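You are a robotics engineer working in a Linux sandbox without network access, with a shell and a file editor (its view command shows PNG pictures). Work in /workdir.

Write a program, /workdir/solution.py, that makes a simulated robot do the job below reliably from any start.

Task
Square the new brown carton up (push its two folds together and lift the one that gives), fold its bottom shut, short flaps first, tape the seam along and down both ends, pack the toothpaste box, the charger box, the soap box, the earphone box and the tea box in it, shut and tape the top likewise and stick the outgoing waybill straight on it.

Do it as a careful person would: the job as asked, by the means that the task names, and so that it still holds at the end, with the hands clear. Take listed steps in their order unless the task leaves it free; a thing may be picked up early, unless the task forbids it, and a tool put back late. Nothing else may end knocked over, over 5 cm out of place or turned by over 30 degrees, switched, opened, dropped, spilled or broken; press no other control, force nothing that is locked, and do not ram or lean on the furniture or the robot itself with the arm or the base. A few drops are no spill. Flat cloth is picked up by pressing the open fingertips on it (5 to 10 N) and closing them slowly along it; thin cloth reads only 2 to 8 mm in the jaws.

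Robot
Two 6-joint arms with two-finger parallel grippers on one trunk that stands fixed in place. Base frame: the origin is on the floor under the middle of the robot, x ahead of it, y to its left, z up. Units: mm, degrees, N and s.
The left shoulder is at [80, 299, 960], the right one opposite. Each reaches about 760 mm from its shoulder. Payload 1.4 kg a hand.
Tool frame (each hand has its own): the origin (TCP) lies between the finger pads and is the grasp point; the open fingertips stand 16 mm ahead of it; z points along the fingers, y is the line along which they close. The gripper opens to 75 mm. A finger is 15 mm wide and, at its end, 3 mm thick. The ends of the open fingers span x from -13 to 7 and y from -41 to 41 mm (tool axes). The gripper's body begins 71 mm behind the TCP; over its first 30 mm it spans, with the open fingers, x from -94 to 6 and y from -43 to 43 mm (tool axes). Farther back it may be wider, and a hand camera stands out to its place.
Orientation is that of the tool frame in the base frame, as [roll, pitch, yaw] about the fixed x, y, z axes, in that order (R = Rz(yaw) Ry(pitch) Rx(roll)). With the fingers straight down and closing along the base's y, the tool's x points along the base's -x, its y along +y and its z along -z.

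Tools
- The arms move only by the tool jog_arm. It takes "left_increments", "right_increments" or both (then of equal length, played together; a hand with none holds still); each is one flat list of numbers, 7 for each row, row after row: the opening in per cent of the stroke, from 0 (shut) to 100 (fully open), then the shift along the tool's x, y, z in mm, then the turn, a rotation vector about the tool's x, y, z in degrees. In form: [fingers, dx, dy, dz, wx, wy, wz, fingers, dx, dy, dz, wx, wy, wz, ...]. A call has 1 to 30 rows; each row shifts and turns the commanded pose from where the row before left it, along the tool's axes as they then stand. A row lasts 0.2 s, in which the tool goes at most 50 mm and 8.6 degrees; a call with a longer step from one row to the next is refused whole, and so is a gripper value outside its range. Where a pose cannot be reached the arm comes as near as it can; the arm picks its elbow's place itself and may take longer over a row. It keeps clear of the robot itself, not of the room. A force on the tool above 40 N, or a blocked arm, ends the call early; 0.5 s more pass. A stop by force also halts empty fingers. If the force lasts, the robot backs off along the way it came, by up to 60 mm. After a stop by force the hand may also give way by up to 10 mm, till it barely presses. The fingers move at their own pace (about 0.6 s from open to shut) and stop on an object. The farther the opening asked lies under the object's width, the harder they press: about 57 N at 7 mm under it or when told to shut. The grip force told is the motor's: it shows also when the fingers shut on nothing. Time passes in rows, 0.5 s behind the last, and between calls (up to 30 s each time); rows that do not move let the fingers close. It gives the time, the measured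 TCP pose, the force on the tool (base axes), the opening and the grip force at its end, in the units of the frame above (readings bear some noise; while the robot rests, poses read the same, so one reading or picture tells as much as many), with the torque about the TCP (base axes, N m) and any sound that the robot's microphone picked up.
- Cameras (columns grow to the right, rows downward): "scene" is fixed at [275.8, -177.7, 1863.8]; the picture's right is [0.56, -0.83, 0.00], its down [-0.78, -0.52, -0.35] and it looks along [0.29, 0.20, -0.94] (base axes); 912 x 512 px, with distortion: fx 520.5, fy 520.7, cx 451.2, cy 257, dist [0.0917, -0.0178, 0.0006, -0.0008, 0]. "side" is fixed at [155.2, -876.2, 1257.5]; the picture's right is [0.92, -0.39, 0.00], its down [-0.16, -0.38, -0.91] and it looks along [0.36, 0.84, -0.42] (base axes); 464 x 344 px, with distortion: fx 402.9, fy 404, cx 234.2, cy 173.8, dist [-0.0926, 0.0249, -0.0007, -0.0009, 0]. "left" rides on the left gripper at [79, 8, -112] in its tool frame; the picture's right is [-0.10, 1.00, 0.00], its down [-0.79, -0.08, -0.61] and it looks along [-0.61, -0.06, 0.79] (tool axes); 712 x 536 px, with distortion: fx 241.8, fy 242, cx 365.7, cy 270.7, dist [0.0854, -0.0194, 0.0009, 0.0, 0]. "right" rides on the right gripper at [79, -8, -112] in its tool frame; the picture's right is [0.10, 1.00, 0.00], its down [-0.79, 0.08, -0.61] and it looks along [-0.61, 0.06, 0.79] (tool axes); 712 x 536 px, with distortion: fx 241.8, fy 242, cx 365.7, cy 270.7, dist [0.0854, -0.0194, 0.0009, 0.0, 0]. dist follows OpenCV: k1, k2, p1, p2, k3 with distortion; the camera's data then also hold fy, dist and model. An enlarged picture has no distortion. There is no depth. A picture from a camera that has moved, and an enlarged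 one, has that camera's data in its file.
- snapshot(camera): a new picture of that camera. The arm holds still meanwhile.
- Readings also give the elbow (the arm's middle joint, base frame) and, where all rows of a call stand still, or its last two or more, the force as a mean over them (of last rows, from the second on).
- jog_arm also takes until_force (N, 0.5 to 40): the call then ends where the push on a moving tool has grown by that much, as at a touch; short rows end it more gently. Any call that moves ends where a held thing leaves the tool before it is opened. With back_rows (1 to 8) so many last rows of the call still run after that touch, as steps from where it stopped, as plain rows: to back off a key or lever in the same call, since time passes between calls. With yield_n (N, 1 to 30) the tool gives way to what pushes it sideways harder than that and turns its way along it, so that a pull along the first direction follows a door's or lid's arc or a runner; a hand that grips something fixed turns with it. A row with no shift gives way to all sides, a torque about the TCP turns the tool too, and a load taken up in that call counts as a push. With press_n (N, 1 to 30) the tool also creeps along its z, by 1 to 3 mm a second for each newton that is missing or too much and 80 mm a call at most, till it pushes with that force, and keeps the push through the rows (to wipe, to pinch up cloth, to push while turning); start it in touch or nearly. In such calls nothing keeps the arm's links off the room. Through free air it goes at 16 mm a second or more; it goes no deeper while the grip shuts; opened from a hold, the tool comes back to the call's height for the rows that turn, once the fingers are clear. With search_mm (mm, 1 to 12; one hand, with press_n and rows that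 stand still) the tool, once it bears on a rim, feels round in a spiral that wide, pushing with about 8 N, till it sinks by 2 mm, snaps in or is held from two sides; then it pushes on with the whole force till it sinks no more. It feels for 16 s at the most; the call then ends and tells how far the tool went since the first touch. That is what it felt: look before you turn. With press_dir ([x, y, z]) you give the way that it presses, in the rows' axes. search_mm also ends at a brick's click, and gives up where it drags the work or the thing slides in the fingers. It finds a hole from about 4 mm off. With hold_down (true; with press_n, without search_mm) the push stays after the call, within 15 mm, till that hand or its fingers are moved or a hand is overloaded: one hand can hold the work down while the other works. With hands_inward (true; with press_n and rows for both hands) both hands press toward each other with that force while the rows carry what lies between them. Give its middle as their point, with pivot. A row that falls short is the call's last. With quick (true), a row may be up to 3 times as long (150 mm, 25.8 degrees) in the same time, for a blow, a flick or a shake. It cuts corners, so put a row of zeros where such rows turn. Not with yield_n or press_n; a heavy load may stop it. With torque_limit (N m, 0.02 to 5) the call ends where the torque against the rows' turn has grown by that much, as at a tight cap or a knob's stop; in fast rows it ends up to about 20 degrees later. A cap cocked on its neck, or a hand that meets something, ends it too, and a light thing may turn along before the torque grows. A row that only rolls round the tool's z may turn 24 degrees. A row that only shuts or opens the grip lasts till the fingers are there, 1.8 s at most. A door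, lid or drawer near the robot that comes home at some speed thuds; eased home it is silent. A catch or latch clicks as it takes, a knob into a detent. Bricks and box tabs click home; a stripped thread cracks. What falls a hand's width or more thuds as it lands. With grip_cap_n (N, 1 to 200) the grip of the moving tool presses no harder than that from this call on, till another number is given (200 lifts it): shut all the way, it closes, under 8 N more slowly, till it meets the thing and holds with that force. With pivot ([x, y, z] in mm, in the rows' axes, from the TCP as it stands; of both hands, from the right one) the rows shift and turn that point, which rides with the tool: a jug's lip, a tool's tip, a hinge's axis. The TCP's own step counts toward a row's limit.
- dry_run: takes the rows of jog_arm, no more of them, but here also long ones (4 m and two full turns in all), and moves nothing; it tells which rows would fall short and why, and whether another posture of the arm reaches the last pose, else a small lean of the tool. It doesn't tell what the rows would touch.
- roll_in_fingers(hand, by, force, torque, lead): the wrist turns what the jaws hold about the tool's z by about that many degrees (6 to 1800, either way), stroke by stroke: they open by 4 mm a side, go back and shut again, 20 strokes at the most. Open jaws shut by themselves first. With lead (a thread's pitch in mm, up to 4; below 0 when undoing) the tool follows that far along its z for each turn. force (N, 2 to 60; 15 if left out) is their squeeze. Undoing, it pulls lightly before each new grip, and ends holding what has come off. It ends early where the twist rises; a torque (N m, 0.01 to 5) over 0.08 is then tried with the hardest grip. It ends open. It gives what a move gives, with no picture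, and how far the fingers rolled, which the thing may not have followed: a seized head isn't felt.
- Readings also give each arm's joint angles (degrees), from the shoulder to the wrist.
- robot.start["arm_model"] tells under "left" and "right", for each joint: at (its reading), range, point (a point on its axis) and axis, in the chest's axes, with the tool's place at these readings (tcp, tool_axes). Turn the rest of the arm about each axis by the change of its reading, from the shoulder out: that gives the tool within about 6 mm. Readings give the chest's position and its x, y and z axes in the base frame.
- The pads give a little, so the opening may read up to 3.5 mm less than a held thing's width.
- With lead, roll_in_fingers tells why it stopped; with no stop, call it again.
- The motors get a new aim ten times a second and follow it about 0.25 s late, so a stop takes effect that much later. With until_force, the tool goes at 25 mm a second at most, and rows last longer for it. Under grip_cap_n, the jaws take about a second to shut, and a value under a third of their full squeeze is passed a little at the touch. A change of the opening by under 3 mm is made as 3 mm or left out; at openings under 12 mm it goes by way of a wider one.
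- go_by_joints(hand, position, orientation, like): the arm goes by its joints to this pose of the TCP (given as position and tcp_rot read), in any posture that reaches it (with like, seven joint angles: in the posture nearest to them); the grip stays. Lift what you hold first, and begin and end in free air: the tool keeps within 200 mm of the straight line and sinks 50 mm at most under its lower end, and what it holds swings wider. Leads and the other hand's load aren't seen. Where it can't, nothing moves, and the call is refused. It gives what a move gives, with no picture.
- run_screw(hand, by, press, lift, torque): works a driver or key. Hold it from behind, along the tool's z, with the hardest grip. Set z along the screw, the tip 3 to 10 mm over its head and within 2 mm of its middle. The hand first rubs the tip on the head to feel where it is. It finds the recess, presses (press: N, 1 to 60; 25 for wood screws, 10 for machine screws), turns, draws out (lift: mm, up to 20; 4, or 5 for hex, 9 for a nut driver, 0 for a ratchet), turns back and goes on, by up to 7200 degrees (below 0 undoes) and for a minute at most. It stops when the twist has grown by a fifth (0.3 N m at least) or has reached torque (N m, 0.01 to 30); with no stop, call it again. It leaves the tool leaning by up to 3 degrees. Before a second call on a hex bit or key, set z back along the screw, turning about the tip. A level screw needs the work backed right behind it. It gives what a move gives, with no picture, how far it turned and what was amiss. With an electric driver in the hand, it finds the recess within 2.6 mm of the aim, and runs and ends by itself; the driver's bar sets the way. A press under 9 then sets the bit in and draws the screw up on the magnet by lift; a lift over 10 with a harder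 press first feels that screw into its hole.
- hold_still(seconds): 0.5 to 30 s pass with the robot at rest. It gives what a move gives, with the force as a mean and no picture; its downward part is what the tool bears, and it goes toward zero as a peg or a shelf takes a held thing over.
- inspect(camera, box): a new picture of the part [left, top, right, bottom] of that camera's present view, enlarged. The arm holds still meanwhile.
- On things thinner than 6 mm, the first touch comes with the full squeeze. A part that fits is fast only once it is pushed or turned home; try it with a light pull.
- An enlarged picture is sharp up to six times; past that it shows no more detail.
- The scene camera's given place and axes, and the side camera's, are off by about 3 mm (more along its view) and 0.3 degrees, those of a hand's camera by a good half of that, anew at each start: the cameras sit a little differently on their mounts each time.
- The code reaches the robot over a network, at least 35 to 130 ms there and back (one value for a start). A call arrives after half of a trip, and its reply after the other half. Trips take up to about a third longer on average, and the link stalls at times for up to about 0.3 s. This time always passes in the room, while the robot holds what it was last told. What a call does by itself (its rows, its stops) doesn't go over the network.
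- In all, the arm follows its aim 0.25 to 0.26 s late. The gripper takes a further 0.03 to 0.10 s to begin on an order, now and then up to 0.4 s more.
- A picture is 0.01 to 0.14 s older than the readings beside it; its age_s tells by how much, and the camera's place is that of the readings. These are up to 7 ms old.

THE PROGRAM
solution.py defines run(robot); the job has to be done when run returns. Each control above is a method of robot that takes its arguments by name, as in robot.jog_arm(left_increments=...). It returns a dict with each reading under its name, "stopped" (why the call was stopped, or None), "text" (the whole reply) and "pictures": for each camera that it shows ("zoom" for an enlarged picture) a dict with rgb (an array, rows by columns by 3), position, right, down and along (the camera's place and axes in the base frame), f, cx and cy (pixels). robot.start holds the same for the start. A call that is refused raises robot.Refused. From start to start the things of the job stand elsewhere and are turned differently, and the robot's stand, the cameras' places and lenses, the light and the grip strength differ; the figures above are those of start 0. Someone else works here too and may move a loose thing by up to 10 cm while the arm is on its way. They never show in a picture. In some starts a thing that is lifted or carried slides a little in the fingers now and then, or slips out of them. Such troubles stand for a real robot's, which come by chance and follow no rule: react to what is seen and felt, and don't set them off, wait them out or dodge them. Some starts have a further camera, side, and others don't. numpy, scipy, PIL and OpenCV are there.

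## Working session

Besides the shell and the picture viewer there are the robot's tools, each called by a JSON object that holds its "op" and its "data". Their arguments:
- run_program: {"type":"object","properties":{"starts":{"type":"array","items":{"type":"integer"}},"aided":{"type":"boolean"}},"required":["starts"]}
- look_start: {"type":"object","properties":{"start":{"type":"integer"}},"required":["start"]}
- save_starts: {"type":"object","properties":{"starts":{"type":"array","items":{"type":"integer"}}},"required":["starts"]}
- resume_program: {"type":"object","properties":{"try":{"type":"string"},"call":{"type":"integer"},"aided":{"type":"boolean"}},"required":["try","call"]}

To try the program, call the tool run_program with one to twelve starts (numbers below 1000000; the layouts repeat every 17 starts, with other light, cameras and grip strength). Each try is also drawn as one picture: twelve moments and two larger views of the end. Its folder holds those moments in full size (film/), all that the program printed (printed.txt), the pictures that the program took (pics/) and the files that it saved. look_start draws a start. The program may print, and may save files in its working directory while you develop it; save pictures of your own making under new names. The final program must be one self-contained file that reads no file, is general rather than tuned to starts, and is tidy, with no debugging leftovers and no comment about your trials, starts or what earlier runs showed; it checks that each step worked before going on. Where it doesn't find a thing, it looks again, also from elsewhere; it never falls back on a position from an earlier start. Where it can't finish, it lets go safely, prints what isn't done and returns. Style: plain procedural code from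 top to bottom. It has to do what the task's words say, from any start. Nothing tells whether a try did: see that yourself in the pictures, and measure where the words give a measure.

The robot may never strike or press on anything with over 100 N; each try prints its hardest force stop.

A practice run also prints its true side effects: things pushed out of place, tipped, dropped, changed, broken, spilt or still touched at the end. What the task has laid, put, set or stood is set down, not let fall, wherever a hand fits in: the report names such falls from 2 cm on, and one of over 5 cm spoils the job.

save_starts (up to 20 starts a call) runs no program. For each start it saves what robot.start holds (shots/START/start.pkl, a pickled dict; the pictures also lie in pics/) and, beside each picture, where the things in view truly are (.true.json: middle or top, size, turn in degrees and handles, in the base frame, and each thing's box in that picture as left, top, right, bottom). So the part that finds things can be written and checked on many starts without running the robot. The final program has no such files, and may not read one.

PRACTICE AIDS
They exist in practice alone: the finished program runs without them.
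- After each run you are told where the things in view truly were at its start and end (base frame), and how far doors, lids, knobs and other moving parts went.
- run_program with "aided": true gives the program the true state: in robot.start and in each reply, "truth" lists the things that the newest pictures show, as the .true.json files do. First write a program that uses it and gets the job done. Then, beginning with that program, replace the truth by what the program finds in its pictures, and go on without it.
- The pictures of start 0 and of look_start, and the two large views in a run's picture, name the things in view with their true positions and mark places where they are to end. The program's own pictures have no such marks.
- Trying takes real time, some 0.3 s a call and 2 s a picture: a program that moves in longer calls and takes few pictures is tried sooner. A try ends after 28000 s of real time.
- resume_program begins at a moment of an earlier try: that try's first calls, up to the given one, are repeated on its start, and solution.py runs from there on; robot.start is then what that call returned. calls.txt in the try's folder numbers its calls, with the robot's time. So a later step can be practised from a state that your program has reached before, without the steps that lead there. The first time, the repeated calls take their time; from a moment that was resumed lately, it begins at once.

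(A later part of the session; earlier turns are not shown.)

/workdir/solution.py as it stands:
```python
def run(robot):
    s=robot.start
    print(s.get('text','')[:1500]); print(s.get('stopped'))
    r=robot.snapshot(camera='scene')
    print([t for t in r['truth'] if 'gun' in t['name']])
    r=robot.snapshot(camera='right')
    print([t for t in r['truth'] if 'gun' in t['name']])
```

```bash
cd /workdir && cat src/l_label.py
```

```text
# ---------------------------------------------------------------- the waybill
# Its frame lies in its middle: x points from the end that overhangs the feeder to the other one.

LABEL = np.array([47.0, 30, 0])
PINCH = np.array([-33.0, 0, 0])
FREE_LENGTH = 80.0
LAYING_DIP = 35


def label_site():
    return np.array([max(410, STATE['front'] + 125), 40, 47])


def label_place():
    """On the far long flap, beside the seam, as the card shows."""
    return STATE['carton']['pose'] @ shift(0, -38, LID)


def label_grip(skew, flip):
    return placed(PINCH - min(skew / 2.3, 20) * Y, rot(Z, skew) @ axes(X, flip * Z), TIP)


def raised(T, dip, up, ahead=0, roll=0):
    """The label with its pinched end raised and shifted from T, and its free end dipping."""
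    return T @ placed(PINCH + [ahead, 0, up], rot(X, roll) @ rot(Y, dip), PINCH)


def see_label(view, T, leeway):
    """Shifts, turns, dips and twists the label's pose until it fits the white patch that is seen there; None if none does."""
    def sheet(values):
        return pose(T[:3, 3] + values[:3], rot(Z, values[3]) @ T[:3, :3] @ rot(Y, values[4]) @ rot(X, values[5]))

    def filled(pixels):
        return cv2.fillConvexPoly(np.zeros(light.shape, 'u1'), cv2.convexHull(pixels.astype('i4')), 1) > 0

    def cover(S):
        return filled(project(view, xf(S, CUBE * LABEL)))

    red, blue, light = tint(view)
    scale = view['lens'][0, 0] / np.linalg.norm(view_pose(view)[:3, 3] - T[:3, 3])
    paper = cover(T) & (np.hypot(red - 0.13, blue - 0.12) < 0.17) & (light > -0.3)
    if paper.sum() < 400 * scale ** 2:
        return None
    paper &= blue + light >= np.percentile((blue + light)[paper], 50)
    white = (np.hypot(red - np.median(red[paper]), blue - np.median(blue[paper])) < 0.09) & (light > -0.3)
    size = int(4 * scale) + 1
    for patch in patches(grow(grow(grow(white, size), -2 * size), size), 700 * scale ** 2):
        if np.mean(patch[cover(T)]) < 0.15:
            continue
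        hull = filled(np.argwhere(patch)[:, ::-1])
        border = np.argwhere(patch & ~grow(hull, -2))[:, ::-1]
        seen = [(view, sight_lines(view, np.random.default_rng(0).permutation(border)[:200]))]
        values, gaps = fit(lambda p: ray_gaps(seen, [(sheet(p)[:3, 3], sheet(p)[:3, :3], LABEL)]), np.zeros(6), leeway, (15, 5, 1.5))
        shared = np.sum(hull & cover(sheet(values))) / np.sum(hull | cover(sheet(values)))
        debug('  label', values.round(1), round(np.mean(np.abs(gaps) < 2), 2), round(shared, 2))
        if np.mean(np.abs(gaps) < 2) > 0.6 and shared > 0.65:
            return sheet(values)
    return None


def take_label():
    """Pinches the overhanging end and peels the label off the feeder. Gives the grip, in the label's frame, and where to aim it."""
    options = [(skew, flip, dip, roll) for skew in range(-15, 61, 15) for flip in (1, -1) for dip in range(30, 66, 5) for roll in range(-40, 21, 10)]
    laying = rate('right', [[raised(label_place(), LAYING_DIP, up) @ label_grip(*o[:2]) for up in (8, 70)] for o in options], surroundings(), 10)
    cost = np.array([abs(skew) / 6 + abs(dip - 40) / 5 + abs(roll) / 4 for skew, _, dip, roll in options])

    def stations(T, skew, flip, dip, roll):
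        """The hand before the pinch, in it, and as it peels."""
        back = [pose(-far * T[:3, :3] @ rot(Z, skew) @ X) for far in (35, 30, 0, 0, 0)]
        up = min(5, 14 * cos(roll) * cos(dip) / sin(dip) - 10)
        return [B @ raised(T, dip, *at, roll) @ label_grip(skew, flip) for B, at in zip(back, ((35, 0), (up, 0), (up, 0), (25, -2), (55, 5)))]

    for _ in range(4):
        find_thing('feeder', 'right')
        T = THINGS['feeder'] @ shift(-36, 0, 75)
        taking = rate('right', [stations(T, *option) for option in options], surroundings('feeder'), 34)
        option = choose('pinch the label', options, 10 * np.minimum(taking, 3) + np.minimum(np.minimum(taking, laying), 12) + 36 - cost)
        grip = label_grip(*option[:2])
        travel('right', stations(T, *option)[0], surroundings(), 45)
        settle('right')
        T = see_label(look('right', T[:3, 3], 90), T, [15, 15, 10, 5, 0, 0])
        if T is None:
            continue
        way = stations(T, *option)
        for station in way[1:3]:
            follow(8, right=station)
            settle('right')
        with suppress(RuntimeError):    # the stiff end may jolt the hand
            fingers(5, right=0)
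        fingers(1, right=0)
        relax('right')
        follow(6, right=way[3:] + [lifted('right', 50, way[-1])])
        ARM['right']['held'] = np.array([(*xf(inv(grip), [x, y, 0]), 16) for x in (-15, 10, 35) for y in (-15, 15)])
        aim = hang_label(grip)
        if aim is not None:
            return grip, aim
        ARM['right']['held'] = None
    fail('the waybill does not come off the feeder')


def hang_label(grip):
    """Brings the label over its place and turns it straight. Gives that place as the arm has to aim at it, or None if no label is seen."""
    aim = label_place()
    hanging = raised(aim, LAYING_DIP + 8, 75, 18)
    travel('right', raised(aim, LAYING_DIP, 75, 18) @ grip, surroundings())
    if carton_moved():
        return hang_label(grip)
    for attempt in range(5):
        settle('right')
        T = see_label(look('scene', hanging[:3, 3], 130), hanging, [15, 15, 5, 8, 10, 15])
        if T is None:
            return aim if attempt else None
        if np.linalg.norm((T - hanging)[:2, 3]) < 4 and abs(wrap(heading(T[:3, 0]) - heading(hanging[:3, 0]))) < 1:
            break
        aim = blend(aim, hanging @ inv(T) @ aim, 0.8)
        follow(6, 2, right=raised(aim, LAYING_DIP, 75, 18) @ grip)
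    return aim


def label_presser(ends, right_pose):
    """Gives the left hand's station for a point over the label, in the rotation that suits this stretch of it."""
    P = label_place()
    turns = [lean(heading(-P[:3, 0]) + aside, tilt, spin) for aside in range(0, 121, 10) for tilt in range(10, 46, 5) for spin in (-90, 90)]
    scores = rate('left', [[placed(xf(P, [x, y, up]), turn, TIP) for x in ends for y in (-24, 24) for up in (0, 30)] for turn in turns],
                  surroundings('carton'), 0, None, as_obstacle('right', posture('right', right_pose), 10))
    turn = choose('press on the label', turns, overall(scores) + 20 * np.abs([P[:3, 1] @ turn[:, 0] for turn in turns]))
    return lambda x, y, up, force=np.zeros(3): (placed(xf(P, [x, y, up]), turn, TIP), force)


def lay_label():
    """Lays the label down from its free end, pins it with the left hand and draws the right fingers out."""
    if STATE['retries'] and label_on_carton() is not None:
        return
    grip, aim = take_label()
    low, along = raised(aim, LAYING_DIP, 8) @ grip, label_place()[:3, 0]
    left = label_presser((45, 4), low)
    ARM['right']['held'] = None
    for up in (50, 36, 22, 10):
        follow(5, right=raised(aim, LAYING_DIP, up, FREE_LENGTH - 1 - np.sqrt(FREE_LENGTH ** 2 - up ** 2)) @ grip)
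        settle('right', within=2.5 if up > 20 else 8)
    travel('left', left(38, 0, 30)[0], surroundings(), 0)
    settle('left')
    for x in (38, 22, 6):
        follow(8, left=[ARM['left']['aim'], lifted('left', 8), left(x, 0, 8), left(x, 0, 0), left(x, 0, 0, -10 * Z)])
    relax('right')
    follow(4, openings={'right': 16}, right=[shift(z=4) @ low] * 4 + [pose(8 * Z - 35 * along) @ low, pose(30 * Z - 60 * along) @ low])
    follow(12, left=[ARM['left']['aim'], lifted('left', 50)])
    withdraw()
    find_label()


def label_on_carton():
    return see_label(look('scene', label_place()[:3, 3], 130), label_place(), [15, 15, 1, 8, 0, 0])


def find_label():
    for _ in range(3):
        T = label_on_carton()
        if T is not None:
            return T
    return fail('the waybill is not seen on the carton')


def rub_label():
    """Wipes the label on in short strokes, so that a fingertip which sticks cannot drag the carton. The right hand holds that."""
    P = label_place()
    along = P[:3, 0]
    aside = xf(inv(P), find_label()[:3, 3])
    holds_at = [placed(xf(P, [-74, 30, 0]), lean(heading(along) + towards, tilt), TIP) for towards in range(-45, 46, 15) for tilt in (40, 50, 60)]
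    holding = choose('hold the carton', holds_at, overall(rate('right', [[T, shift(z=30) @ T] for T in holds_at], surroundings('carton'), 0))
                     + 10 * (np.array(holds_at)[:, :3, 2] @ along))
    left = label_presser((45, -48), holding)
    bring({'left': left(43, 0, 30)[0], 'right': shift(z=30) @ holding}, 0)
    follow(8, right=[holding, (holding, -10.5 * Z)])

    def press(x, y):
        x, y = aside[:2] + [x, y]
        return [ARM['left']['aim'], lifted('left', 10), left(x, y, 10), left(x, y, 0), left(x, y, 0, -5 * Z)]

    for x in (-8, -24, -40):
        follow(10, left=press(x, 0))
        report('dab')
    for y in (0, -12, 12, -23, 23):
        for x in (-43, -1):
            follow(10, left=press(x, y) + [left(aside[0] + x + 44, aside[1] + y, 0, 3.5 * along - 5 * Z)])
            report('stroke')
            if off_aim('right')[2] < -20:
                fail('the carton slides from under the hand that holds it')
    follow(12, left=[ARM['left']['aim'], lifted('left', 50)], right=[holding, lifted('right', 50, holding)])
    withdraw()
    if abs(wrap(heading(find_label()[:3, 0]) - seam_heading(STATE['carton']))) > 5:
        fail('the waybill does not lie straight on the carton')
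```

```bash
cd /workdir && cat src/m_run.py && cat build.py && cat full.py && cat res.py && wc -l src/*.py
```

```text
# ---------------------------------------------------------------- the job

def recover():
    """Frees both hands after a trouble. What they still hold goes back where it was taken; what they lost lies somewhere below."""
    for hand in HANDS:
        if ARM[hand]['load'] and not holds(hand, ARM[hand]['load'][0]):
            name, _, grip = ARM[hand]['load']
            T = where(hand) @ inv(grip)
            if name not in BOXES or not is_upright(STATE['carton']) or apart([block(T[:3, 3], 0, [1, 1, 1])], [footprint(STATE['carton'])]) > 0:
                THINGS[name] = pose([*T[:2, 3], TABLE], rot(Z, heading(T[:3, 0])))
            ARM[hand].update(held=None, load=None, weight=[])
        relax(hand)
    with suppress(RuntimeError):
        follow(12, **{hand: where(hand) for hand in HANDS})
    for hand in HANDS:
        with suppress(RuntimeError):
            back_off(hand)
    for hand in sorted(HANDS, key=lambda hand: bool(ARM[hand]['load'])):
        if ARM[hand]['load']:
            put(hand, *ARM[hand]['load'])
        ARM[hand].update(held=None, point=TIP)
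        with suppress(RuntimeError):
            park(hand)


def attempt(step, *arguments):
    """Does a step; after a trouble, frees the hands, finds the carton again and starts the step anew."""
    for retries in range(5):
        STATE['retries'] = retries
        try:
            if retries:
                recover()
                if 'carton' in STATE:
                    withdraw((), 8)
            step(*arguments)
            return
        except (RuntimeError, STATE['robot'].Refused) as trouble:
            debug('again:', trouble)
            last = trouble
    raise last


def lay_gun_ready():
    STATE.setdefault('home', THINGS['gun'])
    STATE['stand'] = gun_stand()
    move_gun(STATE['stand'])
    park('right')


def put_gun_back():
    move_carton(label_site(), 80)
    move_gun(STATE['home'])


STEPS = (('find the things', survey),
         ('lay the tape gun ready', lay_gun_ready),
         ('make room for the carton', clear_room),
         ('square the carton up', square_up),
         ('stand it bottom up', stand_up, 14),
         ('fold the left bottom flap', fold_left_flap),
         ('fold the right bottom flap', fold_right_flap, False),
         ('fold the long bottom flaps', fold_long_flaps),
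         ('tape the bottom', tape_seam),
         ('lay the carton on its side', lay_on_side),
         ('stand it on its bottom', stand_up, 0),
         *((f'pack the {name}', pack_box, name) for name in SLOTS),
         ('fold the left top flap', fold_left_flap),
         ('fold the right top flap', fold_right_flap, True),
         ('fold the long top flaps', fold_long_flaps),
         ('tape the top', tape_seam),
         ('put the tape gun back', put_gun_back),
         ('lay the waybill on', lay_label),
         ('rub the waybill down', rub_label))


def run(robot, first=0):
    if not first:
        begin(robot)
    for k, (name, *step) in list(enumerate(STEPS))[first:]:
        debug('STEP', k, name)
        try:
            attempt(*step)
        except (RuntimeError, robot.Refused) as trouble:
            with suppress(RuntimeError, robot.Refused):
                recover()
            print(f'Stopped: {trouble}. Not done:', '; '.join(name for name, *_ in STEPS[k:]))
            return
        save(f's{k + 1}')
    print('Done.')
import glob,sys,re
s=''.join(open(f).read() for f in sorted(glob.glob('/workdir/src/*.py'))).rstrip()+'\n'
open('/workdir/dev/lib.py','w').write(s+"\n\ndef debug(*a):print(*a)\ndef debug_limit(*a):pass\ndef debug_inside():pass\ndef debug_gun(g,a,b):print('  aside',a,round(b,2))\ndef debug_sounds():\n    n=STATE.get('told',0);STATE['told']=len(STATE['heard']);return [h[6:] for h in STATE['heard'][n:]]\n")
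f=''.join(l for l in s.splitlines(True) if not re.match(r"\s*(debug\w*\(|report\(|save\(|STATE\['(parts|flipped|gun)'\] = )",l))
f=f.replace("def run(robot, first=0):\n    if not first:\n        begin(robot)\n    for k, (name, *step) in list(enumerate(STEPS))[first:]:","def run(robot):\n    begin(robot)\n    for k, (name, *step) in enumerate(STEPS):")
f=re.sub(r'\n{4,}','\n\n\n',f)
compile(f,'final','exec');open('/workdir/dev/final.py','w').write(f)
if len(sys.argv)>1: open('/workdir/solution.py','w').write(f)
print(f.count('\n'),'lines')
import sys; sys.path.insert(0,'/workdir/dev')
from aid import *
def run(robot):
    quiet(robot,lambda:lib.run(robot))
# res.py RUN STEP -> writes solution.py that resumes the job at that step, prints the call number
import sys,re
run,k=sys.argv[1],int(sys.argv[2]);last=sys.argv[3] if len(sys.argv)>3 else '99'
open('/workdir/solution.py','w').write(f'''import sys; sys.path.insert(0,'/workdir/dev')
from aid import *
def run(robot):
    restore(robot,'{run}/s{k}');lib.STEPS=STEPS[:{last}]
    quiet(robot,lambda:lib.run(robot,{k}))
''')
t=float(re.findall(r'saved s%d at ([\d.]+)'%k,open(f'/workdir/runs/{run}/log.txt').read())[-1])
L=[l.split() for l in open(f'/workdir/runs/{run}/calls.txt')]
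print([' '.join(l) for l in L if abs(float(l[1])-t)<0.06])
   108 src/a_base.py
   424 src/b_arm.py
    81 src/c_carton.py
    96 src/c_room.py
   154 src/d_see.py
   370 src/e_find.py
   297 src/g_open.py
   227 src/h_flaps.py
   135 src/i_pick.py
   195 src/j_tape.py
   172 src/k_pack.py
   194 src/l_label.py
    91 src/m_run.py
  2544 total
```

```bash
cd /workdir && cat src/a_base.py && cat src/d_see.py
```

```text
"""Squares up a carton, tapes its bottom, packs five boxes, tapes its top and labels it.

Units are mm, degrees and N. A pose is a 4 x 4 matrix in the base frame.
"""
from contextlib import suppress

import cv2
import numpy as np
from scipy.optimize import least_squares
from scipy.spatial.transform import Rotation

HANDS = ('left', 'right')
SIDE = {'left': 1.0, 'right': -1.0}
X, Y, Z = np.eye(3)
STATE = {}
ARM = {}


# ---------------------------------------------------------------- geometry

def rot(axis, degrees):
    a = np.asarray(axis, float) / np.linalg.norm(axis)
    k = np.array([[0, -a[2], a[1]], [a[2], 0, -a[0]], [-a[1], a[0], 0]])
    return np.eye(3) + sin(degrees) * k + (1 - cos(degrees)) * k @ k


def sin(degrees):
    return np.sin(np.radians(degrees))


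def cos(degrees):
    return np.cos(np.radians(degrees))


def wrap(degrees, period=360):
    return (degrees + period / 2) % period - period / 2


def heading(vector):
    return np.degrees(np.arctan2(vector[1], vector[0]))


def unit(vector):
    return vector / (np.linalg.norm(vector, axis=-1, keepdims=True) + 1e-12)


def pose(position, turn=np.eye(3)):
    T = np.eye(4)
    T[:3, :3], T[:3, 3] = turn, position
    return T


def shift(x=0.0, y=0.0, z=0.0):
    return pose([x, y, z])


def inv(T):
    return pose(-T[:3, :3].T @ T[:3, 3], T[:3, :3].T)


def xf(T, points):
    return np.asarray(points) @ T[:3, :3].T + T[:3, 3]


def to_vector(R):
    return np.degrees(Rotation.from_matrix(R).as_rotvec())


def from_vector(w):
    return Rotation.from_rotvec(np.radians(w)).as_matrix()


def axes(z, y):
    """The rotation with this z axis whose y axis lies as near to y as it can."""
    z = unit(np.asarray(z, float))
    y = unit(y - z * (y @ z))
    return np.array([np.cross(y, z), y, z]).T


def lean(towards=0.0, tilt=0.0, spin=0.0):
    """Fingers tilted from straight down towards a heading, then spun about their own axis."""
    return rot(Z, towards) @ rot(Y, -tilt) @ np.diag([-1.0, 1, -1]) @ rot(Z, spin)


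def placed(point, turn, at):
    """The pose with this rotation that brings its own point `at` to `point`."""
    return pose(np.asarray(point, float) - turn @ at, turn)


def blend(A, B, t, at=np.zeros(3)):
    turn = A[:3, :3] @ from_vector(to_vector(A[:3, :3].T @ B[:3, :3]) * t)
    return placed(xf(A, at) * (1 - t) + xf(B, at) * t, turn, at)


def rows_between(A, B, step, turn):
    angle = np.degrees(np.arccos(np.clip((np.sum(A[:3, :3] * B[:3, :3]) - 1) / 2, -1, 1)))
    return max(np.linalg.norm(B[:3, 3] - A[:3, 3]) / step, angle / turn)


def block(middle, yaw, size):
    """An obstacle: its middle, its axes and its half sizes."""
    return np.array(middle, float), rot(Z, yaw), np.array(size) / 2


def fail(why):
    raise RuntimeError(why)




# ---------------------------------------------------------------- pictures

CAMERA_AT = np.array([79.0, 0, -112])
TABLE_GREEN = np.array([-0.19, -0.17])
SIGHT = unit(np.array([-0.26, 0, 1]))


def take_view(camera, picture):
    place = pose(picture['position'], np.array([picture['right'], picture['down'], picture['along']]).T)
    lens = np.array([[picture['f'], 0, picture['cx']], [0, picture.get('fy', picture['f']), picture['cy']], [0, 0, 1]])
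    view = dict(camera=camera, rgb=picture['rgb'], lens=lens, dist=np.array(picture.get('dist', np.zeros(5)), float), place=place,
                arms=[as_obstacle(hand, joints(hand), finger_gap(hand), ARM[hand]['held']) for hand in HANDS if hand != camera])
    if camera in HANDS:
        view.update(q=joints(camera), gap=finger_gap(camera), place=inv(reading(camera)) @ place)
    return view


def look(camera, point=None, radius=200):
    """A new picture; enlarged about a point, if one is given."""
    robot, whole = STATE['robot'], STATE['whole'].get(camera)
    if camera in HANDS:
        wait(0.6)
    if point is not None and whole is not None:
        whole = {**whole, 'q': joints(camera)} if camera in HANDS else whole
        size = np.array(whole['rgb'].shape[1::-1])
        half = radius * whole['lens'][0, 0] / np.linalg.norm(view_pose(whole)[:3, 3] - point) * size / size[1]
        middle = np.clip(project(whole, point)[0], half, size - half)
        if (half < size / 2).all():
            box = np.r_[middle - half, middle + half].astype(int).tolist()
            return take_view(camera, note(robot.inspect(camera=camera, box=box))['pictures']['zoom'])
    STATE['whole'][camera] = take_view(camera, note(robot.snapshot(camera=camera))['pictures'][camera])
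    return STATE['whole'][camera]


def view_pose(view):
    if view['camera'] in HANDS:
        return tool_pose(view['camera'], view['q']) @ pose(ARM[view['camera']]['errors'][9:]) @ view['place']
    error = STATE['scene error']
    return pose(view['place'][:3, 3] + error[:3], from_vector(error[3:]) @ view['place'][:3, :3])


def project(view, points):
    """The pixels at which points are seen; far outside the picture for those that lie beside or behind the camera."""
    x, y, z = xf(inv(view_pose(view)), np.reshape(points, (-1, 3))).T
    ahead = z > 0.5 * np.hypot(x, y)
    x, y = x / np.where(ahead, z, 1e9), y / np.where(ahead, z, 1e9)
    r, (k1, k2, p1, p2, _) = x * x + y * y, view['dist']
    grow = 1 + k1 * r + k2 * r * r
    flat = np.c_[x * grow + 2 * p1 * x * y + p2 * (r + 2 * x * x), y * grow + 2 * p2 * x * y + p1 * (r + 2 * y * y), np.ones(len(x))]
    return np.where(ahead[:, None], flat @ view['lens'][:2].T, -1e4)


def sight_lines(view, pixels):
    """The directions, in the camera's axes, in which these pixels look."""
    if len(pixels) == 0:
        return np.zeros((0, 3))
    flat = cv2.undistortPoints(np.array(pixels, float).reshape(-1, 1, 2), view['lens'], view['dist'])[:, 0]
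    return unit(np.c_[flat, np.ones(len(flat))])


def sample(view, image, points, outside=0):
    """What an image that goes with this view shows at points in space, laid out in rows and columns."""
    pixels = project(view, points).reshape(points.shape[:2] + (2,)).astype('f4')
    return cv2.remap(image.astype('f4'), pixels, None, cv2.INTER_LINEAR, borderValue=(outside,) * 3)


def grid(frame, xs, ys):
    return xf(frame, np.stack(np.meshgrid(xs, ys, [0.0], indexing='ij'), -1)[:, :, 0])


def tint(view):
    """For each pixel, how much redder, bluer and brighter it is than the table, as logarithms."""
    if 'tint' not in view:
        red, green, blue = np.log(cv2.GaussianBlur(view['rgb'].astype('f4'), (0, 0), 0.8) + 4).transpose(2, 0, 1)
        colour = np.dstack([red - green, blue - green, green])
        if view['camera'] not in STATE['table colour']:
            seen = sample(view, colour, grid(shift(z=TABLE), np.arange(330, 620, 6), np.arange(-500, 500, 6))).reshape(-1, 3)
            seen = seen[(seen[:, 2] > 3.9) & (np.abs(seen[:, :2] - TABLE_GREEN).max(1) < 0.14)]
            alike = (np.abs(seen[::8, None, :2] - seen[:, :2]).max(2) < 0.025)
            STATE['table colour'][view['camera']] = np.median(seen[alike[np.argmax(alike.sum(1))]], 0)
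        view['tint'] = (colour - STATE['table colour'][view['camera']]).transpose(2, 0, 1)
    return view['tint']


def is_table(view, within=0.11):
    red, blue, light = tint(view)
    return (np.hypot(red, blue) < within) & (light > -1.1)


def is_brown(view):
    red, blue, light = tint(view)
    return (red > 0.18) & (blue < -0.08) & (np.abs(red - blue - 0.58) < 0.25) & (light > -1.6)


def disc(radius):
    return cv2.getStructuringElement(cv2.MORPH_ELLIPSE, (2 * radius + 1,) * 2)


def grow(mask, by):
    """Widens a mask by so many pixels, or narrows it."""
    return (cv2.dilate if by > 0 else cv2.erode)(mask.astype('u1'), disc(abs(by))) > 0


def patches(mask, least):
    """The connected parts of a mask that have at least so many pixels, the largest first."""
    _, labels, stats, _ = cv2.connectedComponentsWithStats(mask.astype('u1'), connectivity=4)
    return [labels == k for k in 1 + np.argsort(-stats[1:, 4]) if stats[k, 4] >= least]


def outline(view, inside, thing, most=160):
    """Sight lines along the border of `inside`, where it runs between the thing and the bare table."""
    table = np.any(patches(grow(is_table(view), -1), inside.size / 100) + [np.zeros_like(inside)], 0)
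    border = grow(inside, 1) & ~grow(inside, -1) & grow(table, 4) & grow(thing, 3)
    pixels = np.argwhere(border)[:, ::-1]
    return view, sight_lines(view, np.random.default_rng(0).permutation(pixels)[:most])


def ray_gaps(outlines, blocks):
    """By how much each sight line misses the blocks; below zero, how deep it runs through them."""
    places = [view_pose(view) for view, _ in outlines]
    origins = np.concatenate([np.tile(T[:3, 3], (len(lines), 1)) for T, (_, lines) in zip(places, outlines)])
    rays = np.concatenate([lines @ T[:3, :3].T for T, (_, lines) in zip(places, outlines)])
    middles, turns, halves = map(np.array, zip(*blocks))
    along, one, two = rays @ turns, [1, 2, 0], [2, 0, 1]
    reach = halves[:, None, one] * np.abs(along[..., two]) + halves[:, None, two] * np.abs(along[..., one])
    gaps = np.abs(np.cross((origins - middles[:, None]) @ turns, along)) - reach
    return (gaps / np.sqrt(np.maximum(1 - along ** 2, 1e-6))).max(2).min(0)


def fit(gaps, guess, leeway, scales=(12, 4, 1.5)):
    """The values near the guess that make the gaps small, outliers aside, and the gaps that remain."""
    guess, leeway = np.array(guess, float), np.array(leeway, float)

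    def errors(change, scale):
        miss = gaps(guess + change * leeway) / scale
        return np.r_[np.sign(miss) * np.sqrt(np.log1p(miss ** 2)) / 3, change]

    change = np.zeros(len(guess))
    for scale in scales:
        change = least_squares(errors, change, args=(scale,), ftol=1e-3, xtol=1e-3, max_nfev=15).x
    return guess + change * leeway, gaps(guess + change * leeway)


def viewpoints(hand, target, distances, blocks):
    """Hand poses, and their postures, that show the target from these distances."""
    turns = [lean(towards, tilt, towards - yaw) for towards in range(-180, 180, 30) for tilt in range(0, 61, 15)
             for yaw in range(-90, 91, 30) if tilt or not towards]
    poses = np.array([placed(target - distance * turn @ SIGHT, turn, CAMERA_AT) for turn in turns for distance in distances])
    poses = poses[(margin(posture(hand, poses)) > 10) & (poses[:, 0] @ np.r_[CAMERA_AT, 1] > min(target[0] - 90, 230))]
    if len(poses):
        poses = poses[clearance(hand, posture(hand, poses), blocks, 75, ARM[hand]['held'], other_arm(hand)) > 30]
    return poses, posture(hand, poses)
```

```bash
cd /workdir && cat src/i_pick.py src/j_tape.py
```

```text
# ---------------------------------------------------------------- picking and placing

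def end_for_end(T):
    return T @ pose(np.zeros(3), rot(Z, 180))


def change(A, B):
    return np.linalg.norm(B[:2, 3] - A[:2, 3]) + abs(wrap(heading(B[:3, 0]) - heading(A[:3, 0])))


def search_near(name, views):
    """Looks for a thing round its known place. Tells how well it is seen, and where."""
    old = THINGS[name]
    if name in BOXES:
        T = match_print(name, views[0], old, 130, range(0, 360, 6), 2)[1]
        match, T = match_print(name, views[0], T, 4, range(-4, 5), 0.8)
        score, T = match - 0.25, T if T[:3, 0] @ old[:3, 0] > 0 else end_for_end(T)
    else:
        score, T = search(name, views, old[:2, 3], (130, 130), heading(old[:3, 0]) + np.arange(-48, 49, 12))
    debug('  near', name, round(score, 2), (T[:2, 3] - old[:2, 3]).round(), round(wrap(heading(T[:3, 0]) - heading(old[:3, 0]))))
    return score, T


def find_thing(name, hand):
    """Finds a thing exactly with a hand's camera. While it is not seen, searches the whole table and looks from elsewhere."""
    for choice in range(4):
        middle = corners(bulk(name, THINGS[name])).mean((0, 1))
        views = look_from(hand, middle, (260, 300, 340), surroundings(), choice)
        score, T = search_near(name, views) if views else (0, None)
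        if score > 0.44 - 0.02 * choice or score > 0.35 and change(THINGS[name], T) < 18:
            THINGS[name] = T
            return
        park(hand)
        views.append(look('scene'))
        look_round(views, surroundings())
        THINGS[name] = (search_print if name in BOXES and choice != 1 else search_table)(name, views)[1]
    fail(f'the {name} is not to be seen')


def held_balls(name, grip):
    """Balls, in the tool's frame, that fill a thing held thus."""
    balls = []
    for middle, _, half in bulk(name, np.eye(4)):
        radius = min(half[1], half[2]) + 2
        counts = np.ceil(half[:2] / radius).astype(int)
        xs, ys = (np.linspace(-1, 1, count) * max(side - radius, 0) for count, side in zip(counts, half))
        balls += [(*xf(inv(grip), middle + [x, y, 0]), radius) for x in xs for y in ys]
    return np.array(balls)


def holds(hand, name):
    return abs(finger_gap(hand) + 0.5 - SHAPES[name][0]['size'][1]) < 6


def looks_alike(name, earlier, view):
    """Tells whether two close pictures agree, as far as they show it, on the pattern of a thing's top where it should lie."""
    patterns = []
    for seen, rim_width in ((earlier, 6), (view, 12)):
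        rows = []
        for part in SHAPES[name][:2]:
            reach = [np.arange(-size // 2 - rim_width, size // 2 + rim_width) for size in (part['size'][0], max(SHAPES[name][-1]['size'][1], part['size'][1]))]
            points = grid(THINGS[name] @ shift(*part['at'], part['size'][2]), *reach)
            image, shown = sample(seen, tint(seen).transpose(1, 2, 0), points) * np.float32([2, 2, 1]), grow(unhidden(seen, points) > 0.01, -4)
            rows.append(np.dstack([(cv2.GaussianBlur(image, (0, 0), 1.5) - cv2.GaussianBlur(image, (0, 0), 5)) * shown[..., None], shown]))
        patterns.append(rows)
    sums = sum(np.array([cv2.matchTemplate(*map(np.ascontiguousarray, pair), cv2.TM_CCORR) for pair in (
        (b[..., :3], a[..., :3]), (b[..., 3], (a[..., :3] ** 2).sum(2)), ((b[..., :3] ** 2).sum(2), a[..., 3]))]) for a, b in zip(*patterns))
    debug('  alike', np.max(sums[0] / np.sqrt(sums[1] * sums[2] + 1)).round(2), sums[1].max().round())
    return sums[1].max() < 6 or np.max(sums[0] / np.sqrt(sums[1] * sums[2] + 1)) > 0.35


def reach_round(hand, name, grip, wary):
    """Lowers the open fingers round a thing. Tells whether they got there; when wary, also whether it has stayed in its place."""
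    view = look(hand)
    score, T = search_near(name, [view, look('scene')])
    if change(THINGS[name], T) < 15 and score > 0.3:
        THINGS[name] = T
    elif wary:
        return False
    low = THINGS[name] @ grip
    for height in (48, 20, 0):
        follow(12 if height > 20 else 8, **{hand: blend(low, lifted(hand, 85, low), height / 85, TIP)})
        if off_aim(hand)[2] <= 8 or STATE['reply'][hand + '_contact_force'][2] < 7:
            settle(hand, within=9 if height == 20 else 1.5)
        if height < 48 and off_aim(hand)[2] > 8:
            return False
        if height != 20:
            earlier, view = view, look(hand)
            if wary and not looks_alike(name, earlier, view):
                return False
    return True


def pick(hand, name, best_grip, opening=100):
    """Takes a thing by the grip that suits where it lies, and lifts it. Gives that grip, in the thing's frame."""
    for attempt in range(6):
        before = THINGS[name]
        if attempt == 2:
            for other in [other for other in BOXES if other in THINGS and other != name]:
                if apart(bulk(other, THINGS[other]), bulk(name, before)) < 110:
                    find_thing(other, hand)
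        find_thing(name, hand)
        wary = attempt == 0 or change(before, THINGS[name]) > 15
        grip = best_grip()
        travel(hand, lifted(hand, 85, THINGS[name] @ grip), surroundings(), opening)
        if reach_round(hand, name, grip, wary):
            fingers(5, **{hand: 0})
            debug('  gap', finger_gap(hand), off_aim(hand).round(1))
            if holds(hand, name):
                weight, centre = WEIGHTS[name]
                ARM[hand].update(held=held_balls(name, grip), weight=[(weight * Z, xf(inv(grip), centre))], load=(name, THINGS.pop(name), grip))
                follow(12, **{hand: lifted(hand, 70)})
                return grip
            fingers(4, **{hand: opening})
        debug('again pick')
        follow(15, **{hand: lifted(hand, 85, THINGS[name] @ grip)})
    return fail(f'the {name} cannot be gripped')


def let_go(hand, opening):
    ARM[hand].update(held=None, load=None, weight=[], point=TIP, trim=np.zeros(6))
    send({hand: [command(hand, ARM[hand]['q'])] * 2})
    fingers(4, **{hand: opening})


def put(hand, name, T, grip):
    """Sets the held thing down on the table at T."""
    travel(hand, lifted(hand, 60, T @ grip), surroundings())
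    settle(hand)
    follow(8, **{hand: T @ grip})
    let_go(hand, min(90, finger_gap(hand) / 0.75 + 40))
    THINGS[name] = T
    follow(15, **{hand: lifted(hand, 85)})


# ---------------------------------------------------------------- taping

ROLLER = np.array([230.0, -34, 28])
TAIL = 43      # the tape goes this far down the ends; from top and bottom it then nearly meets
TAPE_WAY = [(-160, -TAIL, 0), (-125, 0, 0), (-100, 12, 3), (-30, 12, 20), (40, 12, 35), (110, 12, 50), (137, -10, 54), (126, -TAIL, 54), (200, 15, 30)]


def gun_grip(slant, reverse):
    """On the handle, as near to the roll as the fingers' sloping backs allow."""
    along = 42 if reverse else min(42, 23 + slant)
    return pose([along, 0, 25 if reverse else 30], rot(Y, -slant) @ lean(spin=180 * reverse))


def carrying_grip(*places):
    slants = range(40, 0, -5)
    scores = rate('right', [[up @ T @ gun_grip(slant, False) for T in places for up in (np.eye(4), shift(z=85))] for slant in slants],
                  surroundings('gun'), 60)
    return gun_grip(choose('take the gun', slants, np.minimum(scores, 12)), False)


def gun_at(s, z, tilt):
    """The gun with its roller at s along the seam and z over the lid, its handle tilted forward from upright."""
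    return STATE['carton']['pose'] @ placed([s, 0, z + LID], rot(Y, tilt) @ np.array([-Z, -X, Y]).T, ROLLER)


def gun_stand():
    """A free place where the gun can be put with one grip and taken with the reverse one, which taping needs."""
    site = work_site()
    box = [block([*site[:2] - [10, 8], TABLE], site[2], [LENGTH + 50, WIDTH + 50, 320])]
    feeder = bulk('feeder', THINGS['feeder'])
    places = [pose([x, y, TABLE], rot(Z, yaw)) for x in range(220, 561, 10) for y in range(-480, -139, 20)
              for yaw in (*range(-110, -39, 10), *range(40, 111, 10))]
    scores = np.full(len(places), 20.0)
    for grip, later in ((carrying_grip(THINGS['gun']), []), (gun_grip(0, True), box), (gun_grip(20, True), box)):
        scores = np.minimum(scores, rate('right', [[T @ grip, shift(z=85) @ T @ grip] for T in places], surroundings('gun') + later, 60))
    for k in np.flatnonzero(scores > -2):
        blocks = bulk('gun', places[k])
        x, y, _ = corners(blocks).reshape(-1, 3).T
        fingers_room = [(xf(places[k], 42 * X), places[k][:3, :3], np.array([50, 70, 0]))]
        scores[k] = min(scores[k], apart(blocks, box + feeder), 5 + apart(fingers_room, feeder[1:]) / 3,
                        x.min() - STATE['front'] + 45, y.min() - THINGS['feeder'][1, 3] + 80)
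        scores[k] += 0.1 * min(apart(blocks, box), 60)
    return choose('turn the gun', places, scores)


def move_gun(goal):
    grip = pick('right', 'gun', lambda: carrying_grip(THINGS['gun'], goal), 75)
    put('right', 'gun', goal, grip)


def take_gun():
    """Takes the gun from its stand in the reverse grip."""
    def best_grip():
        grips = [gun_grip(slant, True) for slant in range(0, 26, 5)]
        return choose('hold the gun', grips, np.minimum(
            rate('right', [[THINGS['gun'] @ grip] for grip in grips], surroundings('gun'), 60) + 15,
            rate('right', [[gun_at(*at) @ grip for at in TAPE_WAY] for grip in grips], ROOM + STATE['walls'], 22)))

    if STATE['retries'] and change(THINGS['gun'], STATE['stand']) > 20:
        move_gun(STATE['stand'])
    grip = pick('right', 'gun', best_grip, 75)
    ARM['right']['point'] = xf(inv(grip), ROLLER)
    return grip


def hold_seam():
    """Presses both long flaps shut with the left hand's open fingers."""
    C = STATE['carton']['pose']

    def above(tilt, height):
        return C @ placed([45, 0, LID + 5 + height], lean(180, tilt), TIP)

    tilts = (30, 35, 40, 45)
    tilt = choose('hold the seam', tilts, rate('left', [[above(t, 0), above(t, 60)] for t in tilts], surroundings('carton'), 55) + np.array(tilts) / 2)
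    travel('left', above(tilt, 60), surroundings(), 70)
    settle('left')
    if carton_moved():
        return hold_seam()
    follow(8, left=[above(tilt, 35), (above(tilt, 15), -9 * Z), (above(tilt, 0), -18 * Z)])
    STATE['carton'] = with_folds(STATE['carton'], (2, 3), 90)
    report('held')


def hold_lid(grip):
    """Moves the left hand to the lid's far edge, out of the gun's way, and holds the carton down there."""
    C = STATE['carton']['pose']
    other = as_obstacle('right', posture('right', np.array([gun_at(*at) @ grip for at in TAPE_WAY[3:]])), 22, ARM['right']['held'])
    places = [C @ placed([s, -66, LID + 3], lean(towards, tilt, spin), TIP) for s in (-20, 20, 60)
              for towards in range(60, 151, 15) for tilt in (25, 35, 45) for spin in range(-180, 180, 30)]
    T = choose('hold the lid', places, rate('left', [[T, shift(z=45) @ T] for T in places], surroundings('carton'), 0, None, other))
    follow(10, left=[ARM['left']['aim'], lifted('left', 14), lifted('left', 50, pose(40 * C[:3, 0]) @ ARM['left']['aim'])])
    travel('left', shift(z=45) @ T, surroundings(), 0)
    settle('left')
    follow(8, left=[T, (T, -14 * Z)])


def seen_aside(grip):
    """How far aside of where the grip should have it the scene camera sees the orange band on the gun's roll and roller, and how clearly."""
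    G = where('right') @ inv(grip)
    view = look('scene', xf(G, [170, 0, 28]), 140)
    facing = heading(xf(inv(G), view_pose(view)[:3, 3]) - ROLLER)
    lines = np.array([middle + radius * rot(Z, facing + angle) @ X for middle, radius in (([*SHAPES['gun'][1]['at'], 28], 54), (ROLLER, 12))
                      for angle in range(-50, 51, 10)])
    warmth = sample(view, np.clip(tint(view)[0] - tint(view)[1], 0, 1.1), xf(G, lines[:, None] + np.arange(-66, 67)[:, None] * Z))
    steps = cv2.blur(warmth[:, 4:] - warmth[:, :-4], (3, 1))
    band = np.sqrt(np.maximum(steps[:, :-48], 0) * np.maximum(-steps[:, 48:], 0)).mean(0)
    debug_gun(grip, np.argmax(band) - 40, band.max())
    return np.argmax(band) - 40, band.max()


def lay_tape(grip):
    """Rolls the tape up the right end, along the seam and down the left end, and cuts it. It sticks only right on the seam."""
    C = STATE['carton']['pose']

    def roll(s, z, tilt, inward=0, down=0, gain=0.7):
        force = C[:3, :3] @ [inward, 0, -down]
        ARM['right']['point'] = xf(inv(grip), ROLLER)
        follow(8, 3, right=(gun_at(s, z, tilt) @ grip, force), left=(ARM['left']['aim'], ARM['left']['force'] * Z - 0.5 * force * [1, 1, 0]))
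        trim('right', unit(force) if force.any() else None, gain)
        s, side, z = xf(inv(C) @ where('right'), ARM['right']['point'])
        debug('  roll', np.round([s, side, z - LID]), round(tilt), *debug_sounds())
        return s, z - LID

    def give_up(why):
        roll(-165, -TAIL, 0, gain=0)
        follow(10, left=[ARM['left']['aim'], lifted('left', 60)])
        STATE['carton'] = with_folds(STATE['carton'], (2, 3), 53)
        fail(why)

    travel('right', gun_at(-165, -TAIL, 0) @ grip, surroundings())
    settle('right')
    aside, clear = seen_aside(grip)
    if (clear < 0.13 or abs(aside) > 16) and STATE['retries'] < 3:
        give_up('the gun has slid in the fingers')
    grip, start = shift(z=-aside * (clear > 0.08)) @ grip, len(STATE['heard'])
    for s, push in ((-150, 0), (-140, 0), (-125, 2), (-123, 5), (-121, 6.5), (-119, 8)):
        wall = roll(s, -TAIL, 0, push)[0]
        if push >= 5 and heard('rip', start):
            break
    else:
        give_up('the tape does not stick')
    for z, push in ((-28, 5), (-14, 4), (0, 2.5), (8, 2), (14, 2), (20, 2), (26, 2)):
        s, height = roll(wall, z, 0, push, gain=0.5)
        if s > wall + 7:
            break
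    s = max(s, wall + 20)
    roll(s, height, 2, gain=0)
    roll(s + 3, 15, 3, down=4, gain=0.5)
    top = roll(s + 6, 15, 4, down=8, gain=0.5)[1]
    for s in np.arange(s + 26, -29, 22):
        top = roll(s, top, (s + 115) / 5, down=8)[1]
    report('first part')
    hold_lid(grip)
    for k, s in enumerate(np.linspace(s, 95, 6)[1:]):
        if k % 2 == 0:
            aside, clear = seen_aside(grip)
            grip = shift(z=-aside * (clear > 0.18)) @ grip
        top = roll(s, top, (s + 115) / 4.3, down=8)[1]
    report('second part')
    save('edge')
    roll(108, top, 52, down=5, gain=0.5)
    roll(114, top, 52, down=1, gain=0.3)
    for s, z in ((128, 0), (138, -12), (138, -27), (129, -29)):
        roll(s, top + z, 54, gain=0.4)
    end = len(STATE['heard'])
    roll(125, top - 29, 54, -2, gain=0.4)
    wall = roll(124, top - 29, 54, -5, gain=0.4)[0]
    for z in (-39, -48, -TAIL - 10, -TAIL - 10, -TAIL - 10):
        wall, height = roll(wall, top + z, 54, -5, gain=0.6)
        if height < top - TAIL - 7:
            break
    report('far wall')
    whole = heard('rip', end) and not heard('snap', start) and height < top - TAIL
    relax('right')
    for at in ((wall + 8, height + 3, 54), (150, -35, 45), (185, -15, 35), (200, 15, 30), (200, 50, 30)):
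        roll(*at, gain=0)
    follow(10, left=[ARM['left']['aim'], lifted('left', 60)])
    report('cut')
    if not whole:
        fail('the tape does not run from end to end')


def tape_seam():
    grip = take_gun()
    hold_seam()
    STATE['gun'] = grip
    save('gun')
    lay_tape(grip)
    park('left')
    put('right', 'gun', STATE['stand'], grip)
    park('right')
    find_carton(corner=3)
    report('taped')
```

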